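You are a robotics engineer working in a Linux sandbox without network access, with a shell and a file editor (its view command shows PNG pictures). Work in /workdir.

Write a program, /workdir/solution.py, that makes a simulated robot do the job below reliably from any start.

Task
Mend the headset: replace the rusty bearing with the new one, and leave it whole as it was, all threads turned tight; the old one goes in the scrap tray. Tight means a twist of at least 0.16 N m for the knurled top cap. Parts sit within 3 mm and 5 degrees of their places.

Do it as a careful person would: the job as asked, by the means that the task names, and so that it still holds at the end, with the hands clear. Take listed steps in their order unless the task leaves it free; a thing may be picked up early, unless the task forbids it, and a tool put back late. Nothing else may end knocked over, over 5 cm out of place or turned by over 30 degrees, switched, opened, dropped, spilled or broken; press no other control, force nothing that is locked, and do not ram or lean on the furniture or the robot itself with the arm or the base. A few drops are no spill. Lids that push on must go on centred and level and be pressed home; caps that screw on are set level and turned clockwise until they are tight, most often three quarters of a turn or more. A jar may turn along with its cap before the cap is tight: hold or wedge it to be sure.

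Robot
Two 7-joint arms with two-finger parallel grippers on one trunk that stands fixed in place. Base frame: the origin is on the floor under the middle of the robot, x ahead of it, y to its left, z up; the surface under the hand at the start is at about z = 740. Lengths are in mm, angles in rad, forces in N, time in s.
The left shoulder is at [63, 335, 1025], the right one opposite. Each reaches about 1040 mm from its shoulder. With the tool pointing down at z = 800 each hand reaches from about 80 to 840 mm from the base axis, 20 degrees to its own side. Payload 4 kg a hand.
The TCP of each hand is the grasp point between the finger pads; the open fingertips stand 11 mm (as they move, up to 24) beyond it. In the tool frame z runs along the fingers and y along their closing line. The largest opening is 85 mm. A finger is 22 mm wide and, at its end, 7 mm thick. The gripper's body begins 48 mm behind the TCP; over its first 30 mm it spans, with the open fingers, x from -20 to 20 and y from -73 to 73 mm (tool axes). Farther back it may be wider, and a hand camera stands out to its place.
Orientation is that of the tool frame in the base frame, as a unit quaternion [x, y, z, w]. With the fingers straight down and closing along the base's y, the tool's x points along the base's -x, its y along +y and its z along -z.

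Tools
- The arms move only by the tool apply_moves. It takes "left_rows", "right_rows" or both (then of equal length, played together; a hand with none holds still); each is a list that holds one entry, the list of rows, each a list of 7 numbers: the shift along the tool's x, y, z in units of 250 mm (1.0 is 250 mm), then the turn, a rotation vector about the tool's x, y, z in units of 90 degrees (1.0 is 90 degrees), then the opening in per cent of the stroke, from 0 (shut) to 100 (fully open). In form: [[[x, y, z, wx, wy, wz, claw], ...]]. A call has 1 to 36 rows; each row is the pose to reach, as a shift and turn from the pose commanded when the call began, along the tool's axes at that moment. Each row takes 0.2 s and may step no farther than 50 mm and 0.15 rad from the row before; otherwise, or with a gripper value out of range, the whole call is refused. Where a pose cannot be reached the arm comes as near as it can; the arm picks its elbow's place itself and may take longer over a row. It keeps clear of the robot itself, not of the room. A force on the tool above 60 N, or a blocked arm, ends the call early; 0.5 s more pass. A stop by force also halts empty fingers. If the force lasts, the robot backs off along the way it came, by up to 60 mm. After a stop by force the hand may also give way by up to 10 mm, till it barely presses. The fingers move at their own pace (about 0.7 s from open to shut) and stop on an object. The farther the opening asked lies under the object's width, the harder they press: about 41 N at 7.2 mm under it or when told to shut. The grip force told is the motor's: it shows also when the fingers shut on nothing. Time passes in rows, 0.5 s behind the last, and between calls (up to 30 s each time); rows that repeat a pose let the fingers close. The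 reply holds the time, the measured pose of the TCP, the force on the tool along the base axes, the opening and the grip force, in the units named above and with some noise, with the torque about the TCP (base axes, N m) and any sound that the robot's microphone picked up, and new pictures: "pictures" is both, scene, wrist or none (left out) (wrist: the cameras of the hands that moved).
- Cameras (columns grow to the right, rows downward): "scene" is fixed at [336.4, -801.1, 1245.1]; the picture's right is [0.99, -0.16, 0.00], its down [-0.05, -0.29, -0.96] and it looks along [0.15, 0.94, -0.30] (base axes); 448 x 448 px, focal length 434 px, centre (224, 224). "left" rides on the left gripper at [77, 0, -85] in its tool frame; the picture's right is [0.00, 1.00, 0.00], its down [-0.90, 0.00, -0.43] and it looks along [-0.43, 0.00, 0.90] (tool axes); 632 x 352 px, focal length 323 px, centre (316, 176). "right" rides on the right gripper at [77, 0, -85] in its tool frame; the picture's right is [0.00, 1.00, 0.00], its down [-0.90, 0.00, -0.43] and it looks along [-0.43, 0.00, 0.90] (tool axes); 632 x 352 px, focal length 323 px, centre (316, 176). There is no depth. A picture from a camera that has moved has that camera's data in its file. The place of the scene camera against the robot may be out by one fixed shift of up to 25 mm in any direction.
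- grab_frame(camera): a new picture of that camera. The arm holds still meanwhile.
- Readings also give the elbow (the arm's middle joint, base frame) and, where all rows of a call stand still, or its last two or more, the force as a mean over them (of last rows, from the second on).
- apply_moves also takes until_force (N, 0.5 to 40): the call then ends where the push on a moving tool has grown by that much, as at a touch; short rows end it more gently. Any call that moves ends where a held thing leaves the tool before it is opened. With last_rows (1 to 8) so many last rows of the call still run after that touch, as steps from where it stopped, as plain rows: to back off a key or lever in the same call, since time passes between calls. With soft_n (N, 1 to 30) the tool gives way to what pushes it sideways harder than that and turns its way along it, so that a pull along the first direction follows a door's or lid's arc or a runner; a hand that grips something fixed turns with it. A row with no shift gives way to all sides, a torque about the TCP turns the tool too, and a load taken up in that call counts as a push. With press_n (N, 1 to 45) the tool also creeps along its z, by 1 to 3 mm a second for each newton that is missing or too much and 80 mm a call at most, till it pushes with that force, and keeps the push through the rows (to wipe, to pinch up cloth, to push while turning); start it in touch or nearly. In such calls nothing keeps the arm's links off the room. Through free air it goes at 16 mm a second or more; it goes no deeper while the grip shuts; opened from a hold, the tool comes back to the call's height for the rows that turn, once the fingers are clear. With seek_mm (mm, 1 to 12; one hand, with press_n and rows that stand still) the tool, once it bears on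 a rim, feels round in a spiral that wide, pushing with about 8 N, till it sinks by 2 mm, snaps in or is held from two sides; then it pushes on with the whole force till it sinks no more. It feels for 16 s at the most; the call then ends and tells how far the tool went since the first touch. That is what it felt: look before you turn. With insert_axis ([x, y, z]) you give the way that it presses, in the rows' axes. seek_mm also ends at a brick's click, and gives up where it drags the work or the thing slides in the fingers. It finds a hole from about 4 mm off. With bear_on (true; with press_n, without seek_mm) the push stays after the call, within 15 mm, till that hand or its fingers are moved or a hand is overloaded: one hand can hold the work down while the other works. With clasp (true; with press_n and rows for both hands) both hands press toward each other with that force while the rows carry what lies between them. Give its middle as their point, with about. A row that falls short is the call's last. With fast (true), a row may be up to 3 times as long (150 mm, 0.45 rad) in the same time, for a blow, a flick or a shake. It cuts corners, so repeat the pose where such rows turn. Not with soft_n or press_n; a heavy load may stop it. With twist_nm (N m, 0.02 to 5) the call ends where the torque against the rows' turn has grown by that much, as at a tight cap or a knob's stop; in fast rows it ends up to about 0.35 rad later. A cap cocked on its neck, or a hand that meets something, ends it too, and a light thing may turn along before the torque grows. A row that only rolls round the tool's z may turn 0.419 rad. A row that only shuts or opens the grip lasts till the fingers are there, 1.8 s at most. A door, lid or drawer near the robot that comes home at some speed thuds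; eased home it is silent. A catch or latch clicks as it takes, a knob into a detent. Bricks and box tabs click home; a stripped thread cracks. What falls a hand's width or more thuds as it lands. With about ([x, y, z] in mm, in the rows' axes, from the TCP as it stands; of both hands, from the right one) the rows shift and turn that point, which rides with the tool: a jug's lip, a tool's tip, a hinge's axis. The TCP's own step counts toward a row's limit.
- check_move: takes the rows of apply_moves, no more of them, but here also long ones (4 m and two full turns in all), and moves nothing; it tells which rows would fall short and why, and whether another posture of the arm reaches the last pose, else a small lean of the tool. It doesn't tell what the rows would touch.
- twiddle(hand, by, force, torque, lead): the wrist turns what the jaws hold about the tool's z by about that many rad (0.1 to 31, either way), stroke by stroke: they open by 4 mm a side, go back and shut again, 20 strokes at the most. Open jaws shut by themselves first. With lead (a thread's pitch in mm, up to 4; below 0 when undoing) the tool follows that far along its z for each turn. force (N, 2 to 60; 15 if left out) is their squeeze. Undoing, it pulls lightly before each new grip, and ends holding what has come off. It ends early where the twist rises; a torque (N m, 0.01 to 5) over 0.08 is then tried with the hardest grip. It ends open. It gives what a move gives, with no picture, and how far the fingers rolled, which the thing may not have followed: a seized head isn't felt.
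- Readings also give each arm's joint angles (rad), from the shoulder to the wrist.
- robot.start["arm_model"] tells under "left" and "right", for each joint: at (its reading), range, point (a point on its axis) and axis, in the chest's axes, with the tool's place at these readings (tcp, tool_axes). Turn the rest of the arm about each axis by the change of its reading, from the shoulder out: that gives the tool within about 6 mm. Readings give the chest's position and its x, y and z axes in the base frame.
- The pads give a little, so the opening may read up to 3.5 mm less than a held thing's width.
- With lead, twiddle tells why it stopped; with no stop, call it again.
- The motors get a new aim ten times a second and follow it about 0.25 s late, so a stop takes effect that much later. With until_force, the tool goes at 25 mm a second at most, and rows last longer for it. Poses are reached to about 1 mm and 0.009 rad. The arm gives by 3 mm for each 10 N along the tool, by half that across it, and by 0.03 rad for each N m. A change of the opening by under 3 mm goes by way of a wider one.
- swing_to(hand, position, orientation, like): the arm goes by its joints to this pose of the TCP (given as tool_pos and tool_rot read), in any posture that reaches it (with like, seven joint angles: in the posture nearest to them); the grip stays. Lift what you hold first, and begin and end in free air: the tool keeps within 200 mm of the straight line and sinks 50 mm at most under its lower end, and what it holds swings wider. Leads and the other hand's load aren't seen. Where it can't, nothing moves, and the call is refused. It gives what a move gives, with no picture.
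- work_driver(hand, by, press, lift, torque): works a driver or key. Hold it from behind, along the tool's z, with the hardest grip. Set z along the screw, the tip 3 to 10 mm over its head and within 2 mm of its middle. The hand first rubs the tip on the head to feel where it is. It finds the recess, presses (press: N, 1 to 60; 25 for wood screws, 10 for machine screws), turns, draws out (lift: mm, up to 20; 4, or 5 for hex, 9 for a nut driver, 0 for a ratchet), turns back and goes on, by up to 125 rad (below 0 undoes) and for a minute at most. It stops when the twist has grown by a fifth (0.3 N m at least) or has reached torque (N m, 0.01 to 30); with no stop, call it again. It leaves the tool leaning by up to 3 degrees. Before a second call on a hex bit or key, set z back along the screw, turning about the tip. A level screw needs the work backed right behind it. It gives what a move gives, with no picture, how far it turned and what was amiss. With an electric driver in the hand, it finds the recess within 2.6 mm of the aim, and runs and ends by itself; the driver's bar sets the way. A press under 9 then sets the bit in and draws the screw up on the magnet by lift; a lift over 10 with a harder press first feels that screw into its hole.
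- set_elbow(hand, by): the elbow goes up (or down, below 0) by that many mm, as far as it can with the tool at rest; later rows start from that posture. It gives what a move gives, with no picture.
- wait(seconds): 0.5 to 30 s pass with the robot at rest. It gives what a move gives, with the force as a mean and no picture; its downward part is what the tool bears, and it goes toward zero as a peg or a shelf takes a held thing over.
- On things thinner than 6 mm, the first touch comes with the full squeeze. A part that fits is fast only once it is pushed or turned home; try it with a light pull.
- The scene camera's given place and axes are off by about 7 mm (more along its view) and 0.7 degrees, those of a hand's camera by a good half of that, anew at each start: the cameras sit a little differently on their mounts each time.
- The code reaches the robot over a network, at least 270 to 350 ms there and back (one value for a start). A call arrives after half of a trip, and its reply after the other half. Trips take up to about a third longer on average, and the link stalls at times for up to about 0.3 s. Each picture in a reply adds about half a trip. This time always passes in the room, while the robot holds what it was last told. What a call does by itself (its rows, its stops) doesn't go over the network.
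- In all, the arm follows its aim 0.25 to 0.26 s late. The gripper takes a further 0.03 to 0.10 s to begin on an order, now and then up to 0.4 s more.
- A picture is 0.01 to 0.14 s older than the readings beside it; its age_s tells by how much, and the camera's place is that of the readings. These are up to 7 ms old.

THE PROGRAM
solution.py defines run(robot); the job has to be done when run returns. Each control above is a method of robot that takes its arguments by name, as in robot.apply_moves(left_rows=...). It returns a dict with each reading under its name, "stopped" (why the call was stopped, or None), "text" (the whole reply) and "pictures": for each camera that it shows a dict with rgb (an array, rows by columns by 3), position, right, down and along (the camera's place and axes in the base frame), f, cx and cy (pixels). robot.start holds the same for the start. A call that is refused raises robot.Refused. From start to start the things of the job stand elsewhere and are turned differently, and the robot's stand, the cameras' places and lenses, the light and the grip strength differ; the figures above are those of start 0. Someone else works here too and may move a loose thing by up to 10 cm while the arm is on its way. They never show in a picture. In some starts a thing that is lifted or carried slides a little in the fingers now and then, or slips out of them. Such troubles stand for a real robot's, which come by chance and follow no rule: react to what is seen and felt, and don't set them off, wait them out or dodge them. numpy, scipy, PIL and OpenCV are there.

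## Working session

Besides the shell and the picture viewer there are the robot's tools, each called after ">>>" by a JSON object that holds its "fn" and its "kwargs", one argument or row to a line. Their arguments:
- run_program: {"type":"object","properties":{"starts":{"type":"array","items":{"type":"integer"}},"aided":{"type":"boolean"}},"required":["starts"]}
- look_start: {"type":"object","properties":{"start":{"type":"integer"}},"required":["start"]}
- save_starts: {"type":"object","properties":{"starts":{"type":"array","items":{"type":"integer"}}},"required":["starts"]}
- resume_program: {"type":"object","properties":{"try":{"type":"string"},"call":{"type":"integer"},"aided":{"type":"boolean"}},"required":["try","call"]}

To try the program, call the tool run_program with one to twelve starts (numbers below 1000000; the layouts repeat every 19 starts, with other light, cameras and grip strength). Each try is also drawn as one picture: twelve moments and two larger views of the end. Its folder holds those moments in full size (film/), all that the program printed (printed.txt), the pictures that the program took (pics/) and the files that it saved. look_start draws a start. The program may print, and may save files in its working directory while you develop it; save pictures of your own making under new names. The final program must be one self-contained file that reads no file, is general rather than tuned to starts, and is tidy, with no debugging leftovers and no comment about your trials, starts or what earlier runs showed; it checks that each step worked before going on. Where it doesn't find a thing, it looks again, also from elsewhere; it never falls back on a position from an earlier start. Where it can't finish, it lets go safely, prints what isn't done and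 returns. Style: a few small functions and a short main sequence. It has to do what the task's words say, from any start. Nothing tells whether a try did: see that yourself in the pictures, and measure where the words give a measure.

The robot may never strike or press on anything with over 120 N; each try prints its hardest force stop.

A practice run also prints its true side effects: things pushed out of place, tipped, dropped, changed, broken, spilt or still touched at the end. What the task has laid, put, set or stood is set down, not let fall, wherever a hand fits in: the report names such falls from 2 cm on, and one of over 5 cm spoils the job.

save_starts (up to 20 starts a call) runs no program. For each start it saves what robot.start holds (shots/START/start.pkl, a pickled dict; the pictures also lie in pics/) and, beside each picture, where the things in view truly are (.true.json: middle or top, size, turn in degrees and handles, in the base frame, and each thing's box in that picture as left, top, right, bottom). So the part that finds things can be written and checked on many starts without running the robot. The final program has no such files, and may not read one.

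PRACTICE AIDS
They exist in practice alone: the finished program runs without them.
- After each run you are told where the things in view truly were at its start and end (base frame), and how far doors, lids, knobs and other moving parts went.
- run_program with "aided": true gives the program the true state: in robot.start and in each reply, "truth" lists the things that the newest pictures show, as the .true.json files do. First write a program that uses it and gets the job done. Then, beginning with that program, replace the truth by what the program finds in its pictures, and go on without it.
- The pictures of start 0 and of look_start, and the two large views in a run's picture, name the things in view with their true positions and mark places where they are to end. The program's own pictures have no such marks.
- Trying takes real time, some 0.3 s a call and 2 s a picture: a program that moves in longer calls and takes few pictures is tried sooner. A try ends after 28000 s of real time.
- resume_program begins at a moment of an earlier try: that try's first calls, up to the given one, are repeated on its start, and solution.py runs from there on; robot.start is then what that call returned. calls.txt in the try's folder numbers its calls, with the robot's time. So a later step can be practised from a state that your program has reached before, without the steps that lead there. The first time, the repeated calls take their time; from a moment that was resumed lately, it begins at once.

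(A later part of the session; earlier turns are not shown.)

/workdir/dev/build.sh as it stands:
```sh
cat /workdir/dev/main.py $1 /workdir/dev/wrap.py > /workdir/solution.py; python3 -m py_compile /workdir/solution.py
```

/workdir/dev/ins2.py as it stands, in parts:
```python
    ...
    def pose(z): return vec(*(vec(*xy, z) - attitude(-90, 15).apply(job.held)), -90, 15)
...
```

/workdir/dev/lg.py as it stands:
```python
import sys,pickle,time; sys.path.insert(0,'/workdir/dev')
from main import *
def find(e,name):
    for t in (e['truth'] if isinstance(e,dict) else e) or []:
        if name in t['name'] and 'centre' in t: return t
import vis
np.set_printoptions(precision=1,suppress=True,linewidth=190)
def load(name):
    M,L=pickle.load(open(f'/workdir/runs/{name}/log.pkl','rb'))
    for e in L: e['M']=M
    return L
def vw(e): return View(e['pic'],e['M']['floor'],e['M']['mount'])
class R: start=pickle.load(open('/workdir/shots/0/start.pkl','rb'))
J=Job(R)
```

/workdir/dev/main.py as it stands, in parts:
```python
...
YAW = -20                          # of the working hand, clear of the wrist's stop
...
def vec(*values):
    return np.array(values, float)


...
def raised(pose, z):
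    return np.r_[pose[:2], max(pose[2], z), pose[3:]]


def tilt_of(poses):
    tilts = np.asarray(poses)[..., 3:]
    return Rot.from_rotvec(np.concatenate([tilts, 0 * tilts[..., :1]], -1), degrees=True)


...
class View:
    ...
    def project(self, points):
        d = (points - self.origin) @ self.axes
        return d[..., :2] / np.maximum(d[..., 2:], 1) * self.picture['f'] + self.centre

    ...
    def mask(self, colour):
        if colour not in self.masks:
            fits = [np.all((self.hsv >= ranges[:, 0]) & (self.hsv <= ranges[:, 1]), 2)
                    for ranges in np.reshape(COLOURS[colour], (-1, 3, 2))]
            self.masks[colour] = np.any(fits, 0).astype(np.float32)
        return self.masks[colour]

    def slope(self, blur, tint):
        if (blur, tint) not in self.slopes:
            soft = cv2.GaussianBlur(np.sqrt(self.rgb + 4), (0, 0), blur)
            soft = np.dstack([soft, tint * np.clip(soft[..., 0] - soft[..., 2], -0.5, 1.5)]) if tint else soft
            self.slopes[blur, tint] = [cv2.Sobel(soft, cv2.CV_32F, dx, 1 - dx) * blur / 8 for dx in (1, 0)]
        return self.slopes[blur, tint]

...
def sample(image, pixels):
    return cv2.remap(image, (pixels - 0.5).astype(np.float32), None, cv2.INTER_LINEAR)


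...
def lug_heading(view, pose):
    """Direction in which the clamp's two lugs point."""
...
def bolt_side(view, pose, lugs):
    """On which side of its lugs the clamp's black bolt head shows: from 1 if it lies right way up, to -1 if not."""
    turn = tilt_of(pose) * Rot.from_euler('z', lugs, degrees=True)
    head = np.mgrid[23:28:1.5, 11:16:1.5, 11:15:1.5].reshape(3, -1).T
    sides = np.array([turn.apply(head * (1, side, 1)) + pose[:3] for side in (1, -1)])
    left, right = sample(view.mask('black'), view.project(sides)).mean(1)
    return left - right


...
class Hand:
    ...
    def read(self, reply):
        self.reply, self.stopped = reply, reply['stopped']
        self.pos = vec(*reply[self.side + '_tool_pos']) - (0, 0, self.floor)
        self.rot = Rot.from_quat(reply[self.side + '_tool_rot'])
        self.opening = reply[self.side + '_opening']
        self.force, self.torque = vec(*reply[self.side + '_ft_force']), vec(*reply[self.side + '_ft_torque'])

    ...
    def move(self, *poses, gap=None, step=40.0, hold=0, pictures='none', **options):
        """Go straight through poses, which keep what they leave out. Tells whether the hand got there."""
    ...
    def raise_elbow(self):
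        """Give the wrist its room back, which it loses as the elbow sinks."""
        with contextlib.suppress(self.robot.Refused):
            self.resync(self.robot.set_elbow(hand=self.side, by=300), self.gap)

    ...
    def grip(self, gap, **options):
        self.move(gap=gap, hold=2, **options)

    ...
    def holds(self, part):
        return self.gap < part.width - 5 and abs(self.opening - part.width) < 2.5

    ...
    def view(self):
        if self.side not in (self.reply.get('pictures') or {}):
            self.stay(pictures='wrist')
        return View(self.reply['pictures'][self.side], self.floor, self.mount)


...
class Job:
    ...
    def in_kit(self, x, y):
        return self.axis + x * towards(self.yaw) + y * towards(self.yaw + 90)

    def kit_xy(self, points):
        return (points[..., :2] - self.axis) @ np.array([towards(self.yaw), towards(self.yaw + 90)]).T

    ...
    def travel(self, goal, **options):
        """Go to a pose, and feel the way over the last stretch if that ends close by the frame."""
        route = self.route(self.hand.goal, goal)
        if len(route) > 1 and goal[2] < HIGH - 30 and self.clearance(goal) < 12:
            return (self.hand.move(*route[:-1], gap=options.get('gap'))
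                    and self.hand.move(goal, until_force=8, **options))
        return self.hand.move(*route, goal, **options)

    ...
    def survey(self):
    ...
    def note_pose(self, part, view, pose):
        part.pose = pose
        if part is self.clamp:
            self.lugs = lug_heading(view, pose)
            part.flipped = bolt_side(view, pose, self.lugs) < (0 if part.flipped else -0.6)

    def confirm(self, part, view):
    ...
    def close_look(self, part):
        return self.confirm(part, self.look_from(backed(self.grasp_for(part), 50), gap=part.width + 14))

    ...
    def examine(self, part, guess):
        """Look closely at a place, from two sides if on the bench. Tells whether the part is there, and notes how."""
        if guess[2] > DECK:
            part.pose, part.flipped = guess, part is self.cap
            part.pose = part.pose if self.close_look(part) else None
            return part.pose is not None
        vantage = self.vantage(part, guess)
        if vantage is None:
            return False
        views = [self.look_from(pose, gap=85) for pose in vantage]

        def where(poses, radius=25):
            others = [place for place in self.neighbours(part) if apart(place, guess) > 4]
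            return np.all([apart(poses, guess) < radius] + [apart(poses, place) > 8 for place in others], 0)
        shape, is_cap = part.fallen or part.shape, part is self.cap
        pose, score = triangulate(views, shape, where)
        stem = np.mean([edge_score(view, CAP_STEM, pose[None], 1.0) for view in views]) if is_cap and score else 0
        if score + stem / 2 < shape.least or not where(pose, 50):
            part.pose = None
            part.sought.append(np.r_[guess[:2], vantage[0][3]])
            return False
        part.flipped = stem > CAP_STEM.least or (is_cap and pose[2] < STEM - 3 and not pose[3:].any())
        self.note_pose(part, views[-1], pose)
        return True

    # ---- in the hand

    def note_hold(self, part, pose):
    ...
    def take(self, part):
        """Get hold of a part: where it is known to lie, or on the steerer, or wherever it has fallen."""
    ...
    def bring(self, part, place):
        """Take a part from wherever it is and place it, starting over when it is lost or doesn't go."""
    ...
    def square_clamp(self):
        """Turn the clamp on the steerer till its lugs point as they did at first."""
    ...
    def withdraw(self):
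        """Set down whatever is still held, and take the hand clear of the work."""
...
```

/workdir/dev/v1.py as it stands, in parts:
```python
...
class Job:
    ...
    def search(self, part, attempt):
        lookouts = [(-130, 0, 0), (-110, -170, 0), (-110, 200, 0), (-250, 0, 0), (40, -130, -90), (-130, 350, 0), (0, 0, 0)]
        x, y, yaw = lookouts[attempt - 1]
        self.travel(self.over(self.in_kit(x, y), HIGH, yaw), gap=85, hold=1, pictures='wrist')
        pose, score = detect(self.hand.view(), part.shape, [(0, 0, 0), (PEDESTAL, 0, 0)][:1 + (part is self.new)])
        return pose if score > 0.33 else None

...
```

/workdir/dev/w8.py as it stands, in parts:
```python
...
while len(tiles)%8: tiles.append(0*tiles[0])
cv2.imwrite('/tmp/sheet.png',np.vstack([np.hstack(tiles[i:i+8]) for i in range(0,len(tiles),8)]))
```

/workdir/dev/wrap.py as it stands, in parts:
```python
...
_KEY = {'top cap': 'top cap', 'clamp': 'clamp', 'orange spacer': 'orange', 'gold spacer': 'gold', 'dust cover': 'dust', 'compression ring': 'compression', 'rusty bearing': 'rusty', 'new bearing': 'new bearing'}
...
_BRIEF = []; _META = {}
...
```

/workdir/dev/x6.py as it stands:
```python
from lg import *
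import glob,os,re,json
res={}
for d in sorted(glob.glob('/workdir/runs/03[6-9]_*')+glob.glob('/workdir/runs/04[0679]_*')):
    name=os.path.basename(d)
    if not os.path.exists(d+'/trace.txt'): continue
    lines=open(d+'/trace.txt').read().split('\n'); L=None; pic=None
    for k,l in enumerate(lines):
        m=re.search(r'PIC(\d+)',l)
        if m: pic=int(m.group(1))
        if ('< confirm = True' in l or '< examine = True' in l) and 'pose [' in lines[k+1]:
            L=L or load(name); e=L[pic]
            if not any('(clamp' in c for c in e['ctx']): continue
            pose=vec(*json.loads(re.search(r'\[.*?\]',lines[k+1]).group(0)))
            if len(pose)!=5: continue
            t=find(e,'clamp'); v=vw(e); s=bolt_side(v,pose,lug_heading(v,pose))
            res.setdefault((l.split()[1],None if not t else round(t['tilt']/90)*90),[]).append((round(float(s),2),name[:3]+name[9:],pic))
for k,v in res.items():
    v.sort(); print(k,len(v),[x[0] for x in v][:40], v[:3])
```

```bash
cd /workdir/dev; sed -i "s#if not os.path.exists(d+'/trace.txt'): continue#if not os.path.exists(d+'/trace.txt') or not os.path.exists(d+'/log.pkl'): continue#" x6.py; time python3 x6.py
```

```text
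('confirm', None) 34 [-0.44, -0.4, -0.39, -0.38, -0.38, -0.37, -0.36, -0.36, -0.36, -0.36, -0.36, -0.35, -0.35, -0.34, -0.34, -0.34, -0.33, -0.33, -0.33, -0.32, -0.31, -0.31, -0.3, -0.3, -0.29, -0.29, -0.28, -0.28, -0.28, -0.27, -0.27, -0.22, -0.22, -0.19] [(-0.44, '036127', 49), (-0.4, '040144', 27), (-0.39, '040133', 19)]
('examine', 0) 9 [-0.6, 0.41, 0.45, 0.46, 0.73, 0.73, 0.8, 0.91, 0.93] [(-0.6, '049226', 53), (0.41, '046251', 23), (0.45, '047202', 58)]
('confirm', 0) 28 [-0.44, -0.43, -0.41, -0.4, -0.39, -0.36, -0.36, -0.35, -0.32, -0.31, -0.31, -0.3, -0.29, -0.29, -0.27, -0.27, -0.24, -0.24, -0.23, -0.23, -0.22, -0.2, -0.18, 0.01, 0.12, 0.19, 0.2, 0.48] [(-0.44, '047214', 56), (-0.43, '047204', 19), (-0.41, '047203', 19)]
('examine', 180) 26 [-0.99, -0.95, -0.92, -0.89, -0.64, -0.56, -0.5, -0.33, -0.16, -0.12, -0.11, -0.11, -0.11, -0.11, -0.11, -0.1, -0.09, -0.09, -0.08, -0.07, -0.06, -0.06, -0.06, -0.05, 0.31, 0.44] [(-0.99, '049235', 28), (-0.95, '049231', 49), (-0.92, '049230', 43)]
('confirm', 180) 9 [-0.9, -0.84, -0.79, -0.78, -0.74, -0.74, -0.5, -0.38, -0.18] [(-0.9, '046256', 41), (-0.84, '049234', 56), (-0.79, '049235', 29)]
('examine', 90) 10 [-0.11, -0.09, -0.08, 0.0, 0.03, 0.03, 0.07, 0.12, 0.13, 0.27] [(-0.11, '049232', 161), (-0.09, '049232', 157), (-0.08, '049232', 200)]
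real	0m9.939s
user	0m6.097s
sys	0m2.192s
```

```bash
cd /workdir/dev; cat > x7.py <<'EOF'
from lg import *
import re,json
tiles=[]
for name,pic in (('047_start204',19),('047_start214',56),('049_start226',53),('049_start238',58),('049_start239',63),('046_start221',24),('049_start235',28),('049_start235',29)):
    lines=open(f'/workdir/runs/{name}/trace.txt').read().split('\n'); k=[i for i,l in enumerate(lines) if re.search(f'PIC{pic}\\b',l)][0]
    l=[l for l in lines[k:] if 'pose [' in l][0]; pose=vec(*json.loads(re.search(r'\[.*?\]',l).group(0)))
    v=vw(load(name)[pic]); lugs=lug_heading(v,pose); c=v.project(pose[:3]+(0,0,11))
    im=cv2.resize(cv2.getRectSubPix(v.rgb[...,::-1].astype(np.uint8),(160,160),tuple(map(float,c))),(320,320))
    turn = tilt_of(pose) * Rot.from_euler('z', lugs, degrees=True)
    for side,col in ((1,(0,255,0)),(-1,(0,0,255))):
        p=(v.project(turn.apply((25,13.3*side,12.5))+pose[:3])-c)*2+160; cv2.circle(im,tuple(map(int,p)),9,col,1)
    cv2.putText(im,f"{name[9:]} {l.split()[-1]} {bolt_side(v,pose,lugs):.2f}",(2,14),0,0.5,(0,255,255),1); tiles.append(im)
cv2.imwrite('/tmp/sheet.png',np.vstack([np.hstack(tiles[:4]),np.hstack(tiles[4:])]))
EOF
python3 x7.py
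```

```text
(no output)
```

View /tmp/sheet.png

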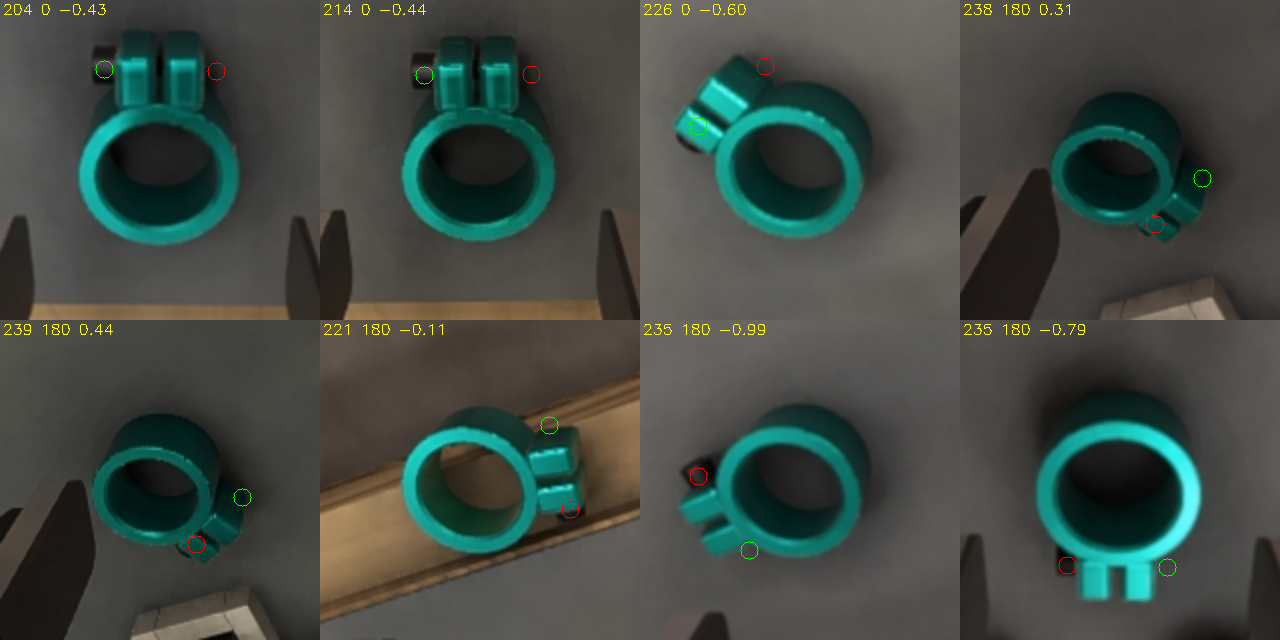

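```bash
cd /workdir; cat > /tmp/ed8.py <<'EOF'
p='/workdir/dev/main.py'; s=open(p).read()
def rep(a,b):
    global s
    assert s.count(a)==1,(s.count(a),a)
    s=s.replace(a,b)
rep('''    """On which side of its lugs the clamp's black bolt head shows: from 1 if it lies right way up, to -1 if not."""''','''    """On which side of the clamp's lugs the bolt's head shows: from 1 if it lies right way up, to -1 if not."""''')
rep('''    head = np.mgrid[23:28:1.5, 11:16:1.5, 11:15:1.5].reshape(3, -1).T
    sides = np.array([turn.apply(head * (1, side, 1)) + pose[:3] for side in (1, -1)])
    left, right = sample(view.mask('black'), view.project(sides)).mean(1)
    return left - right
''','''    head = np.mgrid[22:31, 13:18, 11:12].reshape(3, -1).T
    pixels = view.project(np.array([turn.apply(head * (1, side, 1)) + pose[:3] for side in (1, -1)]))
    left, right = np.hypot(*(sample(slope, pixels) for slope in view.slope(1.5, 0))).mean((1, 2))
    return (left - right) / (left + right + 0.01)
''')
rep('''            part.flipped = bolt_side(view, pose, self.lugs) < (0 if part.flipped else -0.6)
''','')
rep('''        self.note_pose(part, views[-1], pose)
        return True
''','''        self.note_pose(part, views[-1], pose)
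        if part is self.clamp and self.close_look(part):
            part.flipped = bolt_side(self.hand.view(), part.pose, self.lugs) < -0.35
        return True
''')
open(p,'w').write(s)
EOF
python3 /tmp/ed8.py; awk 'length>120' dev/main.py; cd dev; python3 x6.py | grep confirm
```

```text
('confirm', None) 34 [0.37, 0.38, 0.38, 0.38, 0.41, 0.42, 0.42, 0.43, 0.43, 0.44, 0.44, 0.44, 0.44, 0.44, 0.45, 0.45, 0.45, 0.46, 0.46, 0.46, 0.46, 0.46, 0.46, 0.46, 0.48, 0.48, 0.48, 0.49, 0.49, 0.49, 0.49, 0.5, 0.5, 0.52] [(0.37, '040132', 47), (0.38, '036123', 47), (0.38, '036127', 49)]
('confirm', 0) 28 [0.22, 0.24, 0.31, 0.34, 0.4, 0.41, 0.42, 0.42, 0.42, 0.42, 0.43, 0.43, 0.44, 0.45, 0.46, 0.46, 0.46, 0.46, 0.47, 0.5, 0.5, 0.5, 0.51, 0.51, 0.53, 0.53, 0.55, 0.58] [(0.22, '049236', 63), (0.24, '049237', 62), (0.31, '046251', 24)]
('confirm', 180) 9 [-0.82, -0.71, -0.65, -0.64, -0.63, -0.6, -0.58, -0.52, -0.47] [(-0.82, '046256', 41), (-0.71, '049239', 64), (-0.65, '049228', 45)]
```

```bash
cd /workdir; sed -i 's/part.pose, self.lugs) < -0.35/part.pose, self.lugs) < -0.25/' dev/main.py
cat > dev/clampdrop.py <<'EOF'


RNG = np.random.default_rng()
def seen(job, part):
    for t in job.robot.last.get('truth') or []:
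        if _KEY[part.name] in t['name'] and 'centre' in t:
            return f"{np.round(job.kit_xy(np.array(t['centre'], float))).astype(int).tolist()} tilt {t['tilt']:.0f}"
def run(robot):
    job = Job(robot); hand = job.hand; part = job.clamp
    job.survey(); job.bring(job.cap, job.park)
    last = {}
    look = job.look_from
    def look_from(*a, **k):
        v = look(*a, **k)
        if 'part' in last and not last.get('at'): last['at'] = seen(job, last['part'])
        last['now'] = seen(job, part)
        return v
    job.look_from = look_from
    for k in range(4):
        try:
            for _ in range(4):
                if hand.holds(part) or job.take(part): break
            p = vec(*job.in_kit(-150 + RNG.uniform(-10, 10), 30), 64, -90 + RNG.uniform(-10, 10), 83)
            job.travel(vec(*p[:2], 150, p[3], 0)); hand.move(raised(p, 150))
            if k % 2 == 0: hand.move(p, until_force=4)
            hand.grip(part.width + 8)
            hand.move(raised(p, 150), vec(*p[:2], 150, YAW, 0)); hand.raise_elbow()
            last.clear(); last['part'] = part; t0 = hand.reply['t']
            job.bring(part, job.put_on); job.square_clamp(); print('lay', last.get('at'), '->', last['now'], round(hand.reply['t'] - t0), 's')
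        except Stuck as e:
            print('lay', last.get('at'), e); break
        if hand.reply['t'] > 800: break
    job.withdraw(); _BRIEF[:] = [b for b in _BRIEF if 'examine' not in b]
EOF
sh dev/build.sh dev/clampdrop.py
```

```text
(no output)
```

>>> {"fn": "run_program", "kwargs": {
  "starts": [241,242,243,244,245,246,247,248,249,250,252,253],
  "aided": true
}}

```text
start 241: the program ran to its end; ended at 864 s after 248 calls; force stops 0; side effects: none; picture: runs/050_start241/film.png
truly, at the start (base frame, mm): new bearing middle [416.0, -220.0, 765.0], turned -90.0 degrees; black dust cover middle [601.0, -89.0, 982.0], turned -90.0 degrees; gold steerer spacer middle [601.0, -89.0, 993.0], turned -90.0 degrees; orange steerer spacer middle [601.0, -89.0, 1003.0], turned -90.0 degrees; teal collar clamp middle [601.0, -83.0, 1019.0], turned -90.0 degrees; knurled top cap middle [601.0, -89.0, 1031.0], turned -90.0 degrees; rusty bearing middle [601.0, -89.0, 972.0], turned -90.0 degrees; scrap tray top [431.0, 250.0, 756.0], turned 90.0 degrees; purple scooter frame middle [601.0, 213.0, 890.0], turned -90.0 degrees
truly, at the end (base frame, mm): new bearing middle [416.0, -220.0, 765.0], turned -90.0 degrees; black dust cover middle [601.0, -89.0, 982.0], turned -90.0 degrees; gold steerer spacer middle [601.0, -89.0, 993.0], turned -90.0 degrees; orange steerer spacer middle [601.0, -89.0, 1003.0], turned -90.0 degrees; teal collar clamp middle [601.0, -83.0, 1019.0], turned -90.0 degrees; knurled top cap middle [498.0, -220.0, 766.0], turned -93.0 degrees; rusty bearing middle [601.0, -89.0, 972.0], turned -90.0 degrees; scrap tray top [431.0, 250.0, 756.0], turned 90.0 degrees; purple scooter frame middle [601.0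, 213.0, 890.0], turned -90.0 degrees
lay [-154, 38] tilt 90 -> [-1, 6] tilt 0 253 s
lay [-147, 78] tilt 0 -> [-1, 6] tilt 0 62 s
lay [-108, 41] tilt 90 -> [-1, 5] tilt 0 208 s
t 863.5 retries: pick_up(clamp)@414 turn_over(clamp)=None pick_up(clamp)@783

start 242: the program ran to its end; ended at 772 s after 200 calls; force stops 0; side effects: none; picture: runs/050_start242/film.png
truly, at the start (base frame, mm): new bearing middle [416.0, -170.0, 765.0], turned -90.0 degrees; black dust cover middle [601.0, -39.0, 982.0], turned -90.0 degrees; gold steerer spacer middle [601.0, -39.0, 993.0], turned -90.0 degrees; orange steerer spacer middle [601.0, -39.0, 1003.0], turned -90.0 degrees; teal collar clamp middle [601.0, -33.0, 1019.0], turned -90.0 degrees; knurled top cap middle [601.0, -39.0, 1031.0], turned -90.0 degrees; rusty bearing middle [601.0, -39.0, 972.0], turned -90.0 degrees; scrap tray top [431.0, 300.0, 756.0], turned 90.0 degrees; purple scooter frame middle [601.0, 263.0, 890.0], turned -90.0 degrees
truly, at the end (base frame, mm): new bearing middle [416.0, -170.0, 765.0], turned -90.0 degrees; black dust cover middle [601.0, -40.0, 982.0], turned -90.0 degrees; gold steerer spacer middle [601.0, -40.0, 993.0], turned -90.0 degrees; orange steerer spacer middle [601.0, -40.0, 1003.0], turned -90.0 degrees; teal collar clamp middle [370.0, 12.0, 769.0], turned -1.0 degrees; knurled top cap middle [496.0, -168.0, 766.0], turned -93.0 degrees; rusty bearing middle [601.0, -39.0, 972.0], turned -90.0 degrees; scrap tray top [431.0, 300.0, 756.0], turned 90.0 degrees; purple scooter frame middle [601.0, 263.0, 890.0], turned -90.0 degrees
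lay [-152, 0] tilt 180 -> [1, 7] tilt 0 115 s
lay [-150, 36] tilt 90 the clamp is not to be seen
t 772.3 retries: turn_over(clamp)=None pick_up(clamp)@559 pick_up(clamp)@664

start 243: the program ran to its end; ended at 810 s after 258 calls; force stops 0; side effects: none; picture: runs/050_start243/film.png
truly, at the start (base frame, mm): new bearing middle [366.0, -320.0, 765.0], turned -90.0 degrees; black dust cover middle [551.0, -189.0, 982.0], turned -90.0 degrees; gold steerer spacer middle [551.0, -189.0, 993.0], turned -90.0 degrees; orange steerer spacer middle [551.0, -189.0, 1003.0], turned -90.0 degrees; teal collar clamp middle [551.0, -183.0, 1019.0], turned -90.0 degrees; knurled top cap middle [551.0, -189.0, 1031.0], turned -90.0 degrees; rusty bearing middle [551.0, -189.0, 972.0], turned -90.0 degrees; scrap tray top [381.0, 150.0, 756.0], turned 90.0 degrees; purple scooter frame middle [551.0, 113.0, 890.0], turned -90.0 degrees; scrap tray middle [381.0, 150.0, 764.0], turned -90.0 degrees; headset kit board middle [466.0, -20.0, 800.0], turned -90.0 degrees
truly, at the end (base frame, mm): new bearing middle [366.0, -320.0, 765.0], turned -90.0 degrees; black dust cover middle [551.0, -190.0, 982.0], turned -90.0 degrees; gold steerer spacer middle [551.0, -190.0, 993.0], turned -90.0 degrees; orange steerer spacer middle [551.0, -190.0, 1003.0], turned -90.0 degrees; teal collar clamp middle [551.0, -184.0, 1019.0], turned -90.0 degrees; knurled top cap middle [447.0, -320.0, 766.0], turned -93.0 degrees; rusty bearing middle [551.0, -189.0, 972.0], turned -90.0 degrees; scrap tray top [381.0, 150.0, 756.0], turned 90.0 degrees; purple scooter frame middle [551.0, 113.0, 890.0], turned -90.0 degrees
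lay [-153, 40] tilt 90 -> [0, 7] tilt 0 249 s
lay [-154, -4] tilt 180 -> [0, 6] tilt 0 248 s
t 810.1 retries: pick_up(clamp)@419 turn_over(clamp)=None turn_over(clamp)=None turn_over(clamp)=None turn_over(clamp)=None square(-1.6) square(-1.9)

start 244: the program ran to its end; ended at 911 s after 292 calls; force stops 0; side effects: none; picture: runs/050_start244/film.png
truly, at the start (base frame, mm): new bearing middle [316.0, -120.0, 765.0], turned -90.0 degrees; black dust cover middle [501.0, 10.0, 982.0], turned -90.0 degrees; gold steerer spacer middle [501.0, 10.0, 993.0], turned -90.0 degrees; orange steerer spacer middle [501.0, 10.0, 1003.0], turned -90.0 degrees; teal collar clamp middle [501.0, 17.0, 1019.0], turned -90.0 degrees; knurled top cap middle [501.0, 10.0, 1031.0], turned -90.0 degrees; rusty bearing middle [501.0, 10.0, 972.0], turned -90.0 degrees; scrap tray top [331.0, 350.0, 756.0], turned 90.0 degrees; purple scooter frame middle [501.0, 313.0, 890.0], turned -90.0 degrees
truly, at the end (base frame, mm): new bearing middle [316.0, -120.0, 765.0], turned -90.0 degrees; black dust cover middle [501.0, 10.0, 982.0], turned -90.0 degrees; gold steerer spacer middle [501.0, 10.0, 993.0], turned -90.0 degrees; orange steerer spacer middle [501.0, 10.0, 1003.0], turned -90.0 degrees; teal collar clamp middle [501.0, 17.0, 1019.0], turned -90.0 degrees; knurled top cap middle [396.0, -120.0, 766.0], turned -93.0 degrees; rusty bearing middle [501.0, 10.0, 972.0], turned -90.0 degrees; scrap tray top [331.0, 350.0, 756.0], turned 90.0 degrees; purple scooter frame middle [501.0, 313.0, 890.0], turned -90.0 degrees
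lay [-147, -1] tilt 180 -> [1, 5] tilt 0 120 s
lay [-139, -5] tilt 180 -> [1, 5] tilt 0 123 s
lay [-112, 39] tilt 90 -> [1, 6] tilt 0 295 s
t 911.2 retries: turn_over(clamp)=None turn_over(clamp)=None pick_up(clamp)@743 turn_over(clamp)=None

start 245: the program ran to its end; ended at 864 s after 261 calls; force stops 0; side effects: none; picture: runs/050_start245/film.png
truly, at the start (base frame, mm): new bearing middle [466.0, -220.0, 765.0], turned -90.0 degrees; black dust cover middle [651.0, -90.0, 982.0], turned -90.0 degrees; gold steerer spacer middle [651.0, -90.0, 993.0], turned -90.0 degrees; orange steerer spacer middle [651.0, -90.0, 1003.0], turned -90.0 degrees; teal collar clamp middle [651.0, -83.0, 1019.0], turned -90.0 degrees; knurled top cap middle [651.0, -90.0, 1031.0], turned -90.0 degrees; rusty bearing middle [651.0, -90.0, 972.0], turned -90.0 degrees; scrap tray top [481.0, 250.0, 756.0], turned 90.0 degrees
truly, at the end (base frame, mm): new bearing middle [466.0, -220.0, 765.0], turned -90.0 degrees; black dust cover middle [651.0, -89.0, 982.0], turned -90.0 degrees; gold steerer spacer middle [651.0, -89.0, 993.0], turned -90.0 degrees; orange steerer spacer middle [651.0, -89.0, 1003.0], turned -90.0 degrees; teal collar clamp middle [651.0, -83.0, 1019.0], turned -90.0 degrees; knurled top cap middle [546.0, -220.0, 766.0], turned -93.0 degrees; rusty bearing middle [651.0, -90.0, 972.0], turned -90.0 degrees; scrap tray top [481.0, 250.0, 756.0], turned 90.0 degrees; purple scooter frame middle [651.0, 213.0, 890.0], turned -90.0 degrees
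lay [-148, 3] tilt 180 -> [0, 5] tilt 0 109 s
lay [-150, 35] tilt 90 -> [0, 5] tilt 0 181 s
lay [-188, 38] tilt 90 -> [0, 5] tilt 0 233 s
t 863.5 retries: turn_over(clamp)=None pick_up(clamp)@530 pick_up(clamp)@725 turn_over(clamp)=None

start 246: the program ran to its end; ended at 959 s after 309 calls; force stops 0; side effects: none; picture: runs/050_start246/film.png
truly, at the start (base frame, mm): new bearing middle [416.0, -220.0, 765.0], turned -90.0 degrees; black dust cover middle [601.0, -90.0, 982.0], turned -90.0 degrees; gold steerer spacer middle [601.0, -90.0, 993.0], turned -90.0 degrees; orange steerer spacer middle [601.0, -90.0, 1003.0], turned -90.0 degrees; teal collar clamp middle [601.0, -83.0, 1019.0], turned -90.0 degrees; knurled top cap middle [601.0, -90.0, 1031.0], turned -90.0 degrees; rusty bearing middle [601.0, -90.0, 972.0], turned -90.0 degrees; scrap tray top [431.0, 250.0, 756.0], turned 90.0 degrees; purple scooter frame middle [601.0, 213.0, 890.0], turned -90.0 degrees; scrap tray middle [431.0, 250.0, 764.0], turned -90.0 degrees
truly, at the end (base frame, mm): new bearing middle [416.0, -220.0, 765.0], turned -90.0 degrees; black dust cover middle [601.0, -89.0, 982.0], turned -90.0 degrees; gold steerer spacer middle [601.0, -89.0, 993.0], turned -90.0 degrees; orange steerer spacer middle [601.0, -89.0, 1003.0], turned -90.0 degrees; teal collar clamp middle [601.0, -84.0, 1019.0], turned -90.0 degrees; knurled top cap middle [497.0, -220.0, 766.0], turned -93.0 degrees; rusty bearing middle [601.0, -90.0, 972.0], turned -90.0 degrees; scrap tray top [431.0, 250.0, 756.0], turned 90.0 degrees; purple scooter frame middle [601.0, 213.0, 890.0], turned -90.0 degrees
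lay [-192, 43] tilt 90 -> [-1, 6] tilt 0 294 s
lay [-157, 77] tilt 0 -> [-1, 7] tilt 0 89 s
lay [-188, 39] tilt 90 -> [-1, 6] tilt 0 234 s
t 958.7 retries: pick_up(clamp)@392 turn_over(clamp)=None pick_up(clamp)@477 square(3.0) square(1.6) square(1.7) square(1.5) pick_up(clamp)@826 turn_over(clamp)=None

start 247: the program ran to its end; ended at 865 s after 285 calls; force stops 0; side effects: none; picture: runs/050_start247/film.png
truly, at the start (base frame, mm): new bearing middle [416.0, -220.0, 765.0], turned -90.0 degrees; black dust cover middle [601.0, -90.0, 982.0], turned -90.0 degrees; gold steerer spacer middle [601.0, -90.0, 993.0], turned -90.0 degrees; orange steerer spacer middle [601.0, -90.0, 1003.0], turned -90.0 degrees; teal collar clamp middle [601.0, -83.0, 1019.0], turned -90.0 degrees; knurled top cap middle [601.0, -90.0, 1031.0], turned -90.0 degrees; rusty bearing middle [601.0, -90.0, 972.0], turned -90.0 degrees; scrap tray top [431.0, 250.0, 756.0], turned 90.0 degrees; purple scooter frame middle [601.0, 213.0, 890.0], turned -90.0 degrees; scrap tray middle [431.0, 250.0, 764.0], turned -90.0 degrees
truly, at the end (base frame, mm): new bearing middle [416.0, -220.0, 765.0], turned -90.0 degrees; black dust cover middle [601.0, -90.0, 982.0], turned -90.0 degrees; gold steerer spacer middle [601.0, -90.0, 993.0], turned -90.0 degrees; orange steerer spacer middle [601.0, -90.0, 1003.0], turned -90.0 degrees; teal collar clamp middle [601.0, -83.0, 1019.0], turned -90.0 degrees; knurled top cap middle [496.0, -220.0, 766.0], turned -98.0 degrees; rusty bearing middle [601.0, -90.0, 972.0], turned -90.0 degrees; scrap tray top [431.0, 250.0, 756.0], turned 90.0 degrees; purple scooter frame middle [601.0, 213.0, 890.0], turned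 -90.0 degrees
lay [-142, 35] tilt 90 -> [-1, 7] tilt 0 187 s
lay [-152, 80] tilt 0 -> [-1, 7] tilt 0 104 s
lay [-166, 2] tilt 180 -> [-1, 6] tilt 0 120 s
lay [-160, 78] tilt 0 -> [-1, 7] tilt 0 60 s
t 864.7 retries: pick_up(clamp)@408 pick_up(clamp)@544 turn_over(clamp)=None

start 248: the program ran to its end; ended at 854 s after 290 calls; force stops 0; side effects: none; picture: runs/050_start248/film.png
truly, at the start (base frame, mm): new bearing middle [366.0, -270.0, 765.0], turned -90.0 degrees; black dust cover middle [551.0, -140.0, 982.0], turned -90.0 degrees; gold steerer spacer middle [551.0, -140.0, 993.0], turned -90.0 degrees; orange steerer spacer middle [551.0, -140.0, 1003.0], turned -90.0 degrees; teal collar clamp middle [551.0, -133.0, 1019.0], turned -90.0 degrees; knurled top cap middle [551.0, -140.0, 1031.0], turned -90.0 degrees; rusty bearing middle [551.0, -140.0, 972.0], turned -90.0 degrees; scrap tray top [381.0, 200.0, 756.0], turned 90.0 degrees; purple scooter frame middle [551.0, 163.0, 890.0], turned -90.0 degrees; scrap tray middle [381.0, 200.0, 764.0], turned -90.0 degrees; headset kit board middle [466.0, 30.0, 800.0], turned -90.0 degrees
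truly, at the end (base frame, mm): new bearing middle [366.0, -270.0, 765.0], turned -90.0 degrees; black dust cover middle [551.0, -140.0, 982.0], turned -90.0 degrees; gold steerer spacer middle [551.0, -140.0, 993.0], turned -90.0 degrees; orange steerer spacer middle [551.0, -140.0, 1003.0], turned -90.0 degrees; teal collar clamp middle [551.0, -133.0, 1019.0], turned -90.0 degrees; knurled top cap middle [447.0, -270.0, 766.0], turned -94.0 degrees; rusty bearing middle [551.0, -140.0, 972.0], turned -90.0 degrees; scrap tray top [381.0, 200.0, 756.0], turned 90.0 degrees; purple scooter frame middle [551.0, 163.0, 890.0], turned -90.0 degrees
lay [-149, 40] tilt 90 -> [1, 5] tilt 0 248 s
lay [-147, 79] tilt 0 -> [1, 6] tilt 0 61 s
lay [-153, 1] tilt 180 -> [1, 6] tilt 0 113 s
lay [-150, 77] tilt 0 -> [1, 5] tilt 0 66 s
t 854.1 retries: pick_up(clamp)@418 square(1.6) square(-2.9) turn_over(clamp)=None

start 249: the program ran to its end; ended at 1090 s after 313 calls; force stops 0; side effects: none; picture: runs/050_start249/film.png
truly, at the start (base frame, mm): new bearing middle [366.0, -220.0, 765.0], turned -90.0 degrees; black dust cover middle [551.0, -89.0, 982.0], turned -90.0 degrees; gold steerer spacer middle [551.0, -89.0, 993.0], turned -90.0 degrees; orange steerer spacer middle [551.0, -89.0, 1003.0], turned -90.0 degrees; teal collar clamp middle [551.0, -83.0, 1019.0], turned -90.0 degrees; knurled top cap middle [551.0, -89.0, 1031.0], turned -90.0 degrees; rusty bearing middle [551.0, -89.0, 972.0], turned -90.0 degrees; scrap tray top [381.0, 250.0, 756.0], turned 90.0 degrees; purple scooter frame middle [551.0, 213.0, 890.0], turned -90.0 degrees; scrap tray middle [381.0, 250.0, 764.0], turned -90.0 degrees; headset kit board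 middle [466.0, 80.0, 800.0], turned -90.0 degrees
truly, at the end (base frame, mm): new bearing middle [366.0, -220.0, 765.0], turned -90.0 degrees; black dust cover middle [551.0, -89.0, 982.0], turned -90.0 degrees; gold steerer spacer middle [551.0, -89.0, 993.0], turned -90.0 degrees; orange steerer spacer middle [551.0, -89.0, 1003.0], turned -90.0 degrees; teal collar clamp middle [551.0, -84.0, 1019.0], turned -89.0 degrees; knurled top cap middle [446.0, -220.0, 766.0], turned -93.0 degrees; rusty bearing middle [551.0, -89.0, 972.0], turned -90.0 degrees; scrap tray top [381.0, 250.0, 756.0], turned 90.0 degrees; purple scooter frame middle [551.0, 213.0, 890.0], turned -90.0 degrees
lay [-153, 40] tilt 90 -> [0, 7] tilt 0 378 s
lay [-148, 80] tilt 0 -> [0, 7] tilt 0 113 s
lay [-111, 46] tilt 90 -> [0, 6] tilt 0 260 s
t 1089.9 retries: pick_up(clamp)@423 pick_up(clamp)@530 turn_over(clamp)=None pick_up(clamp)@716 pick_up(clamp)@995

start 250: the program ran to its end; ended at 926 s after 323 calls; force stops 0; side effects: none; picture: runs/050_start250/film.png
truly, at the start (base frame, mm): new bearing middle [466.0, -220.0, 765.0], turned -90.0 degrees; black dust cover middle [651.0, -89.0, 982.0], turned -90.0 degrees; gold steerer spacer middle [651.0, -89.0, 993.0], turned -90.0 degrees; orange steerer spacer middle [651.0, -89.0, 1003.0], turned -90.0 degrees; teal collar clamp middle [651.0, -83.0, 1019.0], turned -90.0 degrees; knurled top cap middle [651.0, -89.0, 1031.0], turned -90.0 degrees; rusty bearing middle [651.0, -89.0, 972.0], turned -90.0 degrees; scrap tray top [481.0, 250.0, 756.0], turned 90.0 degrees; purple scooter frame middle [651.0, 213.0, 890.0], turned -90.0 degrees
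truly, at the end (base frame, mm): new bearing middle [466.0, -220.0, 765.0], turned -90.0 degrees; black dust cover middle [651.0, -89.0, 982.0], turned -90.0 degrees; gold steerer spacer middle [651.0, -89.0, 993.0], turned -90.0 degrees; orange steerer spacer middle [651.0, -89.0, 1003.0], turned -90.0 degrees; teal collar clamp middle [651.0, -83.0, 1019.0], turned -89.0 degrees; knurled top cap middle [546.0, -220.0, 766.0], turned -93.0 degrees; rusty bearing middle [651.0, -89.0, 972.0], turned -90.0 degrees; scrap tray top [481.0, 250.0, 756.0], turned 90.0 degrees; purple scooter frame middle [651.0, 213.0, 890.0], turned -90.0 degrees
lay [-139, -1] tilt 180 -> [1, 5] tilt 0 119 s
lay [-145, -5] tilt 180 -> [0, 5] tilt 0 140 s
lay [-131, -1] tilt 180 -> [1, 5] tilt 0 115 s
lay [-198, 25] tilt 90 -> [1, 5] tilt 0 183 s
t 926.2 retries: turn_over(clamp)=None turn_over(clamp)=None square(2.1) turn_over(clamp)=None pick_up(clamp)@850

start 252: the program ran to its end; ended at 928 s after 279 calls; force stops 0; side effects: none; picture: runs/050_start252/film.png
truly, at the start (base frame, mm): new bearing middle [466.0, -270.0, 765.0], turned -90.0 degrees; black dust cover middle [651.0, -140.0, 982.0], turned -90.0 degrees; gold steerer spacer middle [651.0, -140.0, 993.0], turned -90.0 degrees; orange steerer spacer middle [651.0, -140.0, 1003.0], turned -90.0 degrees; teal collar clamp middle [651.0, -133.0, 1019.0], turned -90.0 degrees; knurled top cap middle [651.0, -140.0, 1031.0], turned -90.0 degrees; rusty bearing middle [651.0, -140.0, 972.0], turned -90.0 degrees; scrap tray top [481.0, 200.0, 756.0], turned 90.0 degrees; purple scooter frame middle [651.0, 163.0, 890.0], turned -90.0 degrees; scrap tray middle [481.0, 200.0, 764.0],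 turned -90.0 degrees
truly, at the end (base frame, mm): new bearing middle [466.0, -270.0, 765.0], turned -90.0 degrees; black dust cover middle [651.0, -140.0, 982.0], turned -90.0 degrees; gold steerer spacer middle [651.0, -140.0, 993.0], turned -90.0 degrees; orange steerer spacer middle [651.0, -140.0, 1003.0], turned -90.0 degrees; teal collar clamp middle [651.0, -133.0, 1019.0], turned -90.0 degrees; knurled top cap middle [547.0, -269.0, 766.0], turned -95.0 degrees; rusty bearing middle [651.0, -140.0, 972.0], turned -90.0 degrees; scrap tray top [481.0, 200.0, 756.0], turned 90.0 degrees; purple scooter frame middle [651.0, 163.0, 890.0], turned -90.0 degrees
lay [-143, 0] tilt 180 -> [1, 6] tilt 0 171 s
lay [-113, 38] tilt 90 -> [1, 5] tilt 0 215 s
lay [-146, 40] tilt 90 -> [1, 6] tilt 0 208 s
t 927.7 retries: turn_over(clamp)=None turn_over(clamp)=None pick_up(clamp)@613 pick_up(clamp)@851

start 253: the program ran to its end; ended at 883 s after 255 calls; force stops 0; side effects: none; picture: runs/050_start253/film.png
truly, at the start (base frame, mm): new bearing middle [316.0, -170.0, 765.0], turned -90.0 degrees; black dust cover middle [501.0, -40.0, 982.0], turned -90.0 degrees; gold steerer spacer middle [501.0, -40.0, 993.0], turned -90.0 degrees; orange steerer spacer middle [501.0, -40.0, 1003.0], turned -90.0 degrees; teal collar clamp middle [501.0, -33.0, 1019.0], turned -90.0 degrees; knurled top cap middle [501.0, -40.0, 1031.0], turned -90.0 degrees; rusty bearing middle [501.0, -40.0, 972.0], turned -90.0 degrees; scrap tray top [331.0, 300.0, 756.0], turned 90.0 degrees; purple scooter frame middle [501.0, 263.0, 890.0], turned -90.0 degrees; headset kit board middle [416.0, 130.0, 800.0], turned -90.0 degrees; scrap tray middle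 [331.0, 300.0, 764.0], turned -90.0 degrees
truly, at the end (base frame, mm): new bearing middle [316.0, -170.0, 765.0], turned -90.0 degrees; black dust cover middle [501.0, -40.0, 982.0], turned -90.0 degrees; gold steerer spacer middle [501.0, -40.0, 993.0], turned -90.0 degrees; orange steerer spacer middle [501.0, -40.0, 1003.0], turned -90.0 degrees; teal collar clamp middle [501.0, -33.0, 1019.0], turned -90.0 degrees; knurled top cap middle [397.0, -171.0, 766.0], turned -94.0 degrees; rusty bearing middle [501.0, -40.0, 972.0], turned -90.0 degrees; scrap tray top [331.0, 300.0, 756.0], turned 90.0 degrees; purple scooter frame middle [501.0, 263.0, 890.0], turned -90.0 degrees
lay [-159, 41] tilt 90 -> [-1, 6] tilt 0 266 s
lay [-154, 81] tilt 0 -> [-1, 6] tilt 0 64 s
lay [-151, 37] tilt 90 -> [-1, 6] tilt 0 211 s
t 882.6 retries: pick_up(clamp)@416 turn_over(clamp)=None pick_up(clamp)@804
```

```bash
cd /workdir; cp dev/main.py dev/v10.py; grep -A3 "> topple" runs/050_start242/trace.txt | cut -c1-120; grep "TRUE" runs/050_start242/trace.txt | sed 's/.*TRUE//' | uniq | tail -4; grep -h "> topple" runs/050_*/trace.txt | sed 's/.*(\[//; s/\])//' | awk -F, '{printf "%s,%s,%s; ", $3,$4,$5}'; echo; for s in 243 252; do echo == $s; grep -E "turn_over|TRUE|held \[| L " runs/050_start$s/trace.txt | sed -E 's/j1 -?[0-9.]+//' | cut -c1-135 | awk '/turn_over/{n++} (n>='$([ $s = 243 ] && echo 2 || echo 1)')' | head -22; done
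```

```text
   > topple([447.0, -2.9, 24.2, 36.9, 90.3])
    #146 t556.5    [448.6, -40.2, 71.9] [-20.3, 0.0] F 4.8  op 10.1 j1 0.707   
    #147 t557.9   until_f=4 [447.3, -41.4, 68.4] [-20.3, -0.0] F 3.2  op 10.5 j1 0.707 row 3 : TOUCH  
    #148 t558.9    [446.7, -41.1, 69.9] [-20.3, -0.0] F 3.2  op 10.3 j1 0.707   
--
   > topple([426.0, -4.1, 10.1, 30.4, 159.7])
    #169 t652.0    [460.7, -16.9, 67.8] [-19.9, -0.2] F 1.2  op 10.0 j1 0.737   
    #170 t656.0   until_f=4 [405.6, 3.8, 53.1] [-19.9, -0.2] F 0.5  op 10.0 j1 0.834   
    #171 t657.1    [405.3, 4.2, 70.4] [-19.9, -0.2] F 0.8  op 10.0 j1 0.85   
   > topple([405.4, -2.6, 24.9, 49.5, 90.4])
    #172 t658.5    [403.7, -41.8, 69.9] [-20.1, 0.1] F 0.2  op 10.0 j1 0.768   
    #173 t662.5   until_f=4 [406.3, 21.4, 52.6] [-20.1, 0.0] F 0.4  op 10.0 j1 0.864   
    #174 t663.5    [404.6, 20.3, 70.9] [-20.1, 0.0] F 1.0  op 10.0 j1 0.864   
 [431.0, 6.0] z0..22 yaw -90.0 tilt 0
 [450.0, -4.0] z0..51 yaw -1.0 tilt 90
 [408.0, -3.0] z-8..43 yaw -1.0 tilt 90
 [370.0, 12.0] z-10..44 yaw -1.0 tilt 90
 24.4, 37.3, 88.2;  25.3, 48.6, 97.4;  24.2, 36.9, 90.3;  10.1, 30.4, 159.7;  24.9, 49.5, 90.4;  24.6, 36.9, 88.2;  25.8, 48.1, 89.2;  24.2, 37.1, 91.5;  25.4, 49.6, 87.0;  11.0, 30.5, 159.8;  41.6, 52.9, 79.7;  15.8, 34.2, 159.8;  44.4, 52.2, 86.4;  24.2, 36.9, 98.9;  24.0, 37.3, 93.0;  37.1, 57.5, 166.8;  24.9, 49.4, 73.9;  24.6, 48.1, 97.8;  25.0, 49.0, 104.8;  25.0, 48.4, 94.9;  24.4, 37.2, 90.9;  24.5, 37.2, 89.0;  24.5, 37.6, 92.0; 
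== 243
 > turn_over(clamp)
    held [1.6, 0.0, 22.5] tilt 4.37
  #161 t601.2 L   [392.6, 42.3, 218.7] [-89.9, -90.0] F 1.3  op 69.9    
  #162 t603.6 L  until_f=6 [391.8, 6.6, 218.6] [-224.8, 89.8] F 4.4  op 70.8    
  #163 t605.0 L   [391.4, 5.0, 217.7] [-153.5, -89.6] F 2.9  op 44.0    
  #164 t606.4 L   [390.1, 3.7, 219.9] [-153.5, -89.6] F 1.2  op 69.2    
  #168 t617.8 L   [417.1, 365.8, 399.3] [-223.0, 0.4] F 1.0  op 69.2    
  #170 t620.2 L   [415.0, 373.0, 402.6] [-224.2, 1.3] F 0.9  op 69.2    
  #172 t622.5 L   [415.2, 374.6, 402.7] [-224.2, 1.0] F 0.8  op 69.2    
 > turn_over(clamp)
    held [8.2, 0.3, 19.6] tilt -24.75
  #176 t635.1 L   [391.4, 42.5, 212.7] [-333.5, 90.4] F 0.5  op 69.2    
  #177 t637.5 L  until_f=6 [391.6, 4.1, 211.6] [-270.0, 90.0] F 0.8  op 69.2    
  #178 t639.4 L   [392.0, 4.4, 213.4] [-243.4, 89.9] F 5.8  op 45.0    
  #179 t640.7 L   [391.1, 2.9, 211.5] [-243.4, 89.9] F 0.9  op 69.6    
  #183 t652.0 L   [418.1, 371.7, 402.0] [-224.0, 1.0] F 0.9  op 69.6    
  #185 t654.3 L   [415.0, 373.6, 402.5] [-224.1, 1.0] F 1.2  op 69.6    
  #187 t656.8 L   [415.1, 375.3, 402.9] [-224.2, 1.4] F 0.8  op 69.6    
     pose [400.8, -392.9, 0.0, 0.0, 0.0] flipped True TRUE [400.0, -386.0] z0..22 yaw -87.0 tilt 180
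     pose [400.7, -393.7, 0.0, 0.0, 0.0] flipped True TRUE [400.0, -386.0] z0..22 yaw -87.0 tilt 180
 > turn_over(clamp)
    held [1.3, -0.1, 22.7] tilt 0.00
== 252
 > turn_over(clamp)
    held [0.2, -0.9, 23.7] tilt 7.62
  #66 t316.7 L   [489.0, 46.5, 217.0] [-0.1, 153.4] F 1.9  op 68.9    
  #67 t319.1 L  until_f=6 [488.9, 19.6, 216.0] [-168.6, -87.9] F 0.3  op 68.9  row 8 (left hand): TOUCH  
  #68 t320.5 L   [489.3, 22.1, 215.0] [-193.8, 88.7] F 3.9  op 41.6    
  #69 t321.9 L   [488.2, 18.2, 217.2] [-198.4, 88.5] F 2.0  op 70.0    
  #73 t333.1 L   [456.6, 337.7, 391.0] [-219.5, 0.7] F 1.1  op 69.6    
  #75 t335.5 L   [455.4, 338.7, 392.7] [-219.3, 0.6] F 0.5  op 69.6    
  #77 t337.9 L   [456.4, 338.5, 393.6] [-219.0, 0.5] F 0.9  op 69.6    
     pose [500.8, -348.9, -0.0, 0.0, 0.0] flipped True TRUE [502.0, -355.0] z0..22 yaw 92.0 tilt 180
     pose [500.7, -348.8, 0.0, 0.0, 0.0] flipped True TRUE [502.0, -355.0] z0..22 yaw 92.0 tilt 180
 > turn_over(clamp)
    held [1.1, -0.7, 22.9] tilt 0.00
  #94 t372.9 L   [487.0, 46.5, 204.8] [-270.0, 90.0] F 0.8  op 69.6    
  #95 t375.3 L  until_f=6 [490.4, 6.1, 206.1] [-225.0, 89.8] F 1.8  op 69.6    
  #96 t377.3 L   [490.4, 6.5, 204.9] [-56.3, -90.2] F 0.7 Tz 0.09 op 50.5    
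  #101 t389.2 L   [482.3, -93.8, 55.4] [-179.9, 0.1] F 0.6  op 50.5    
  #102 t392.8 L  until_f=3 [479.5, -93.7, 25.4] [-179.9, 0.0] F 0.4  op 50.5  row 14 (left hand): TOUCH  
  #103 t394.4 L   [479.5, -93.7, 25.4] [-179.9, 0.0] F 1.0  op 65.1    
  #104 t400.4 L   [432.4, 590.2, 449.9] [-250.2, 0.4] F 1.2  op 65.1    
     pose [477.6, -99.6, 0.0, 0.0, 0.0] flipped False TRUE [478.0, -94.0] z0..22 yaw -90.0 tilt 0
    held [-0.1, -0.6, 23.1] tilt 0.00
```

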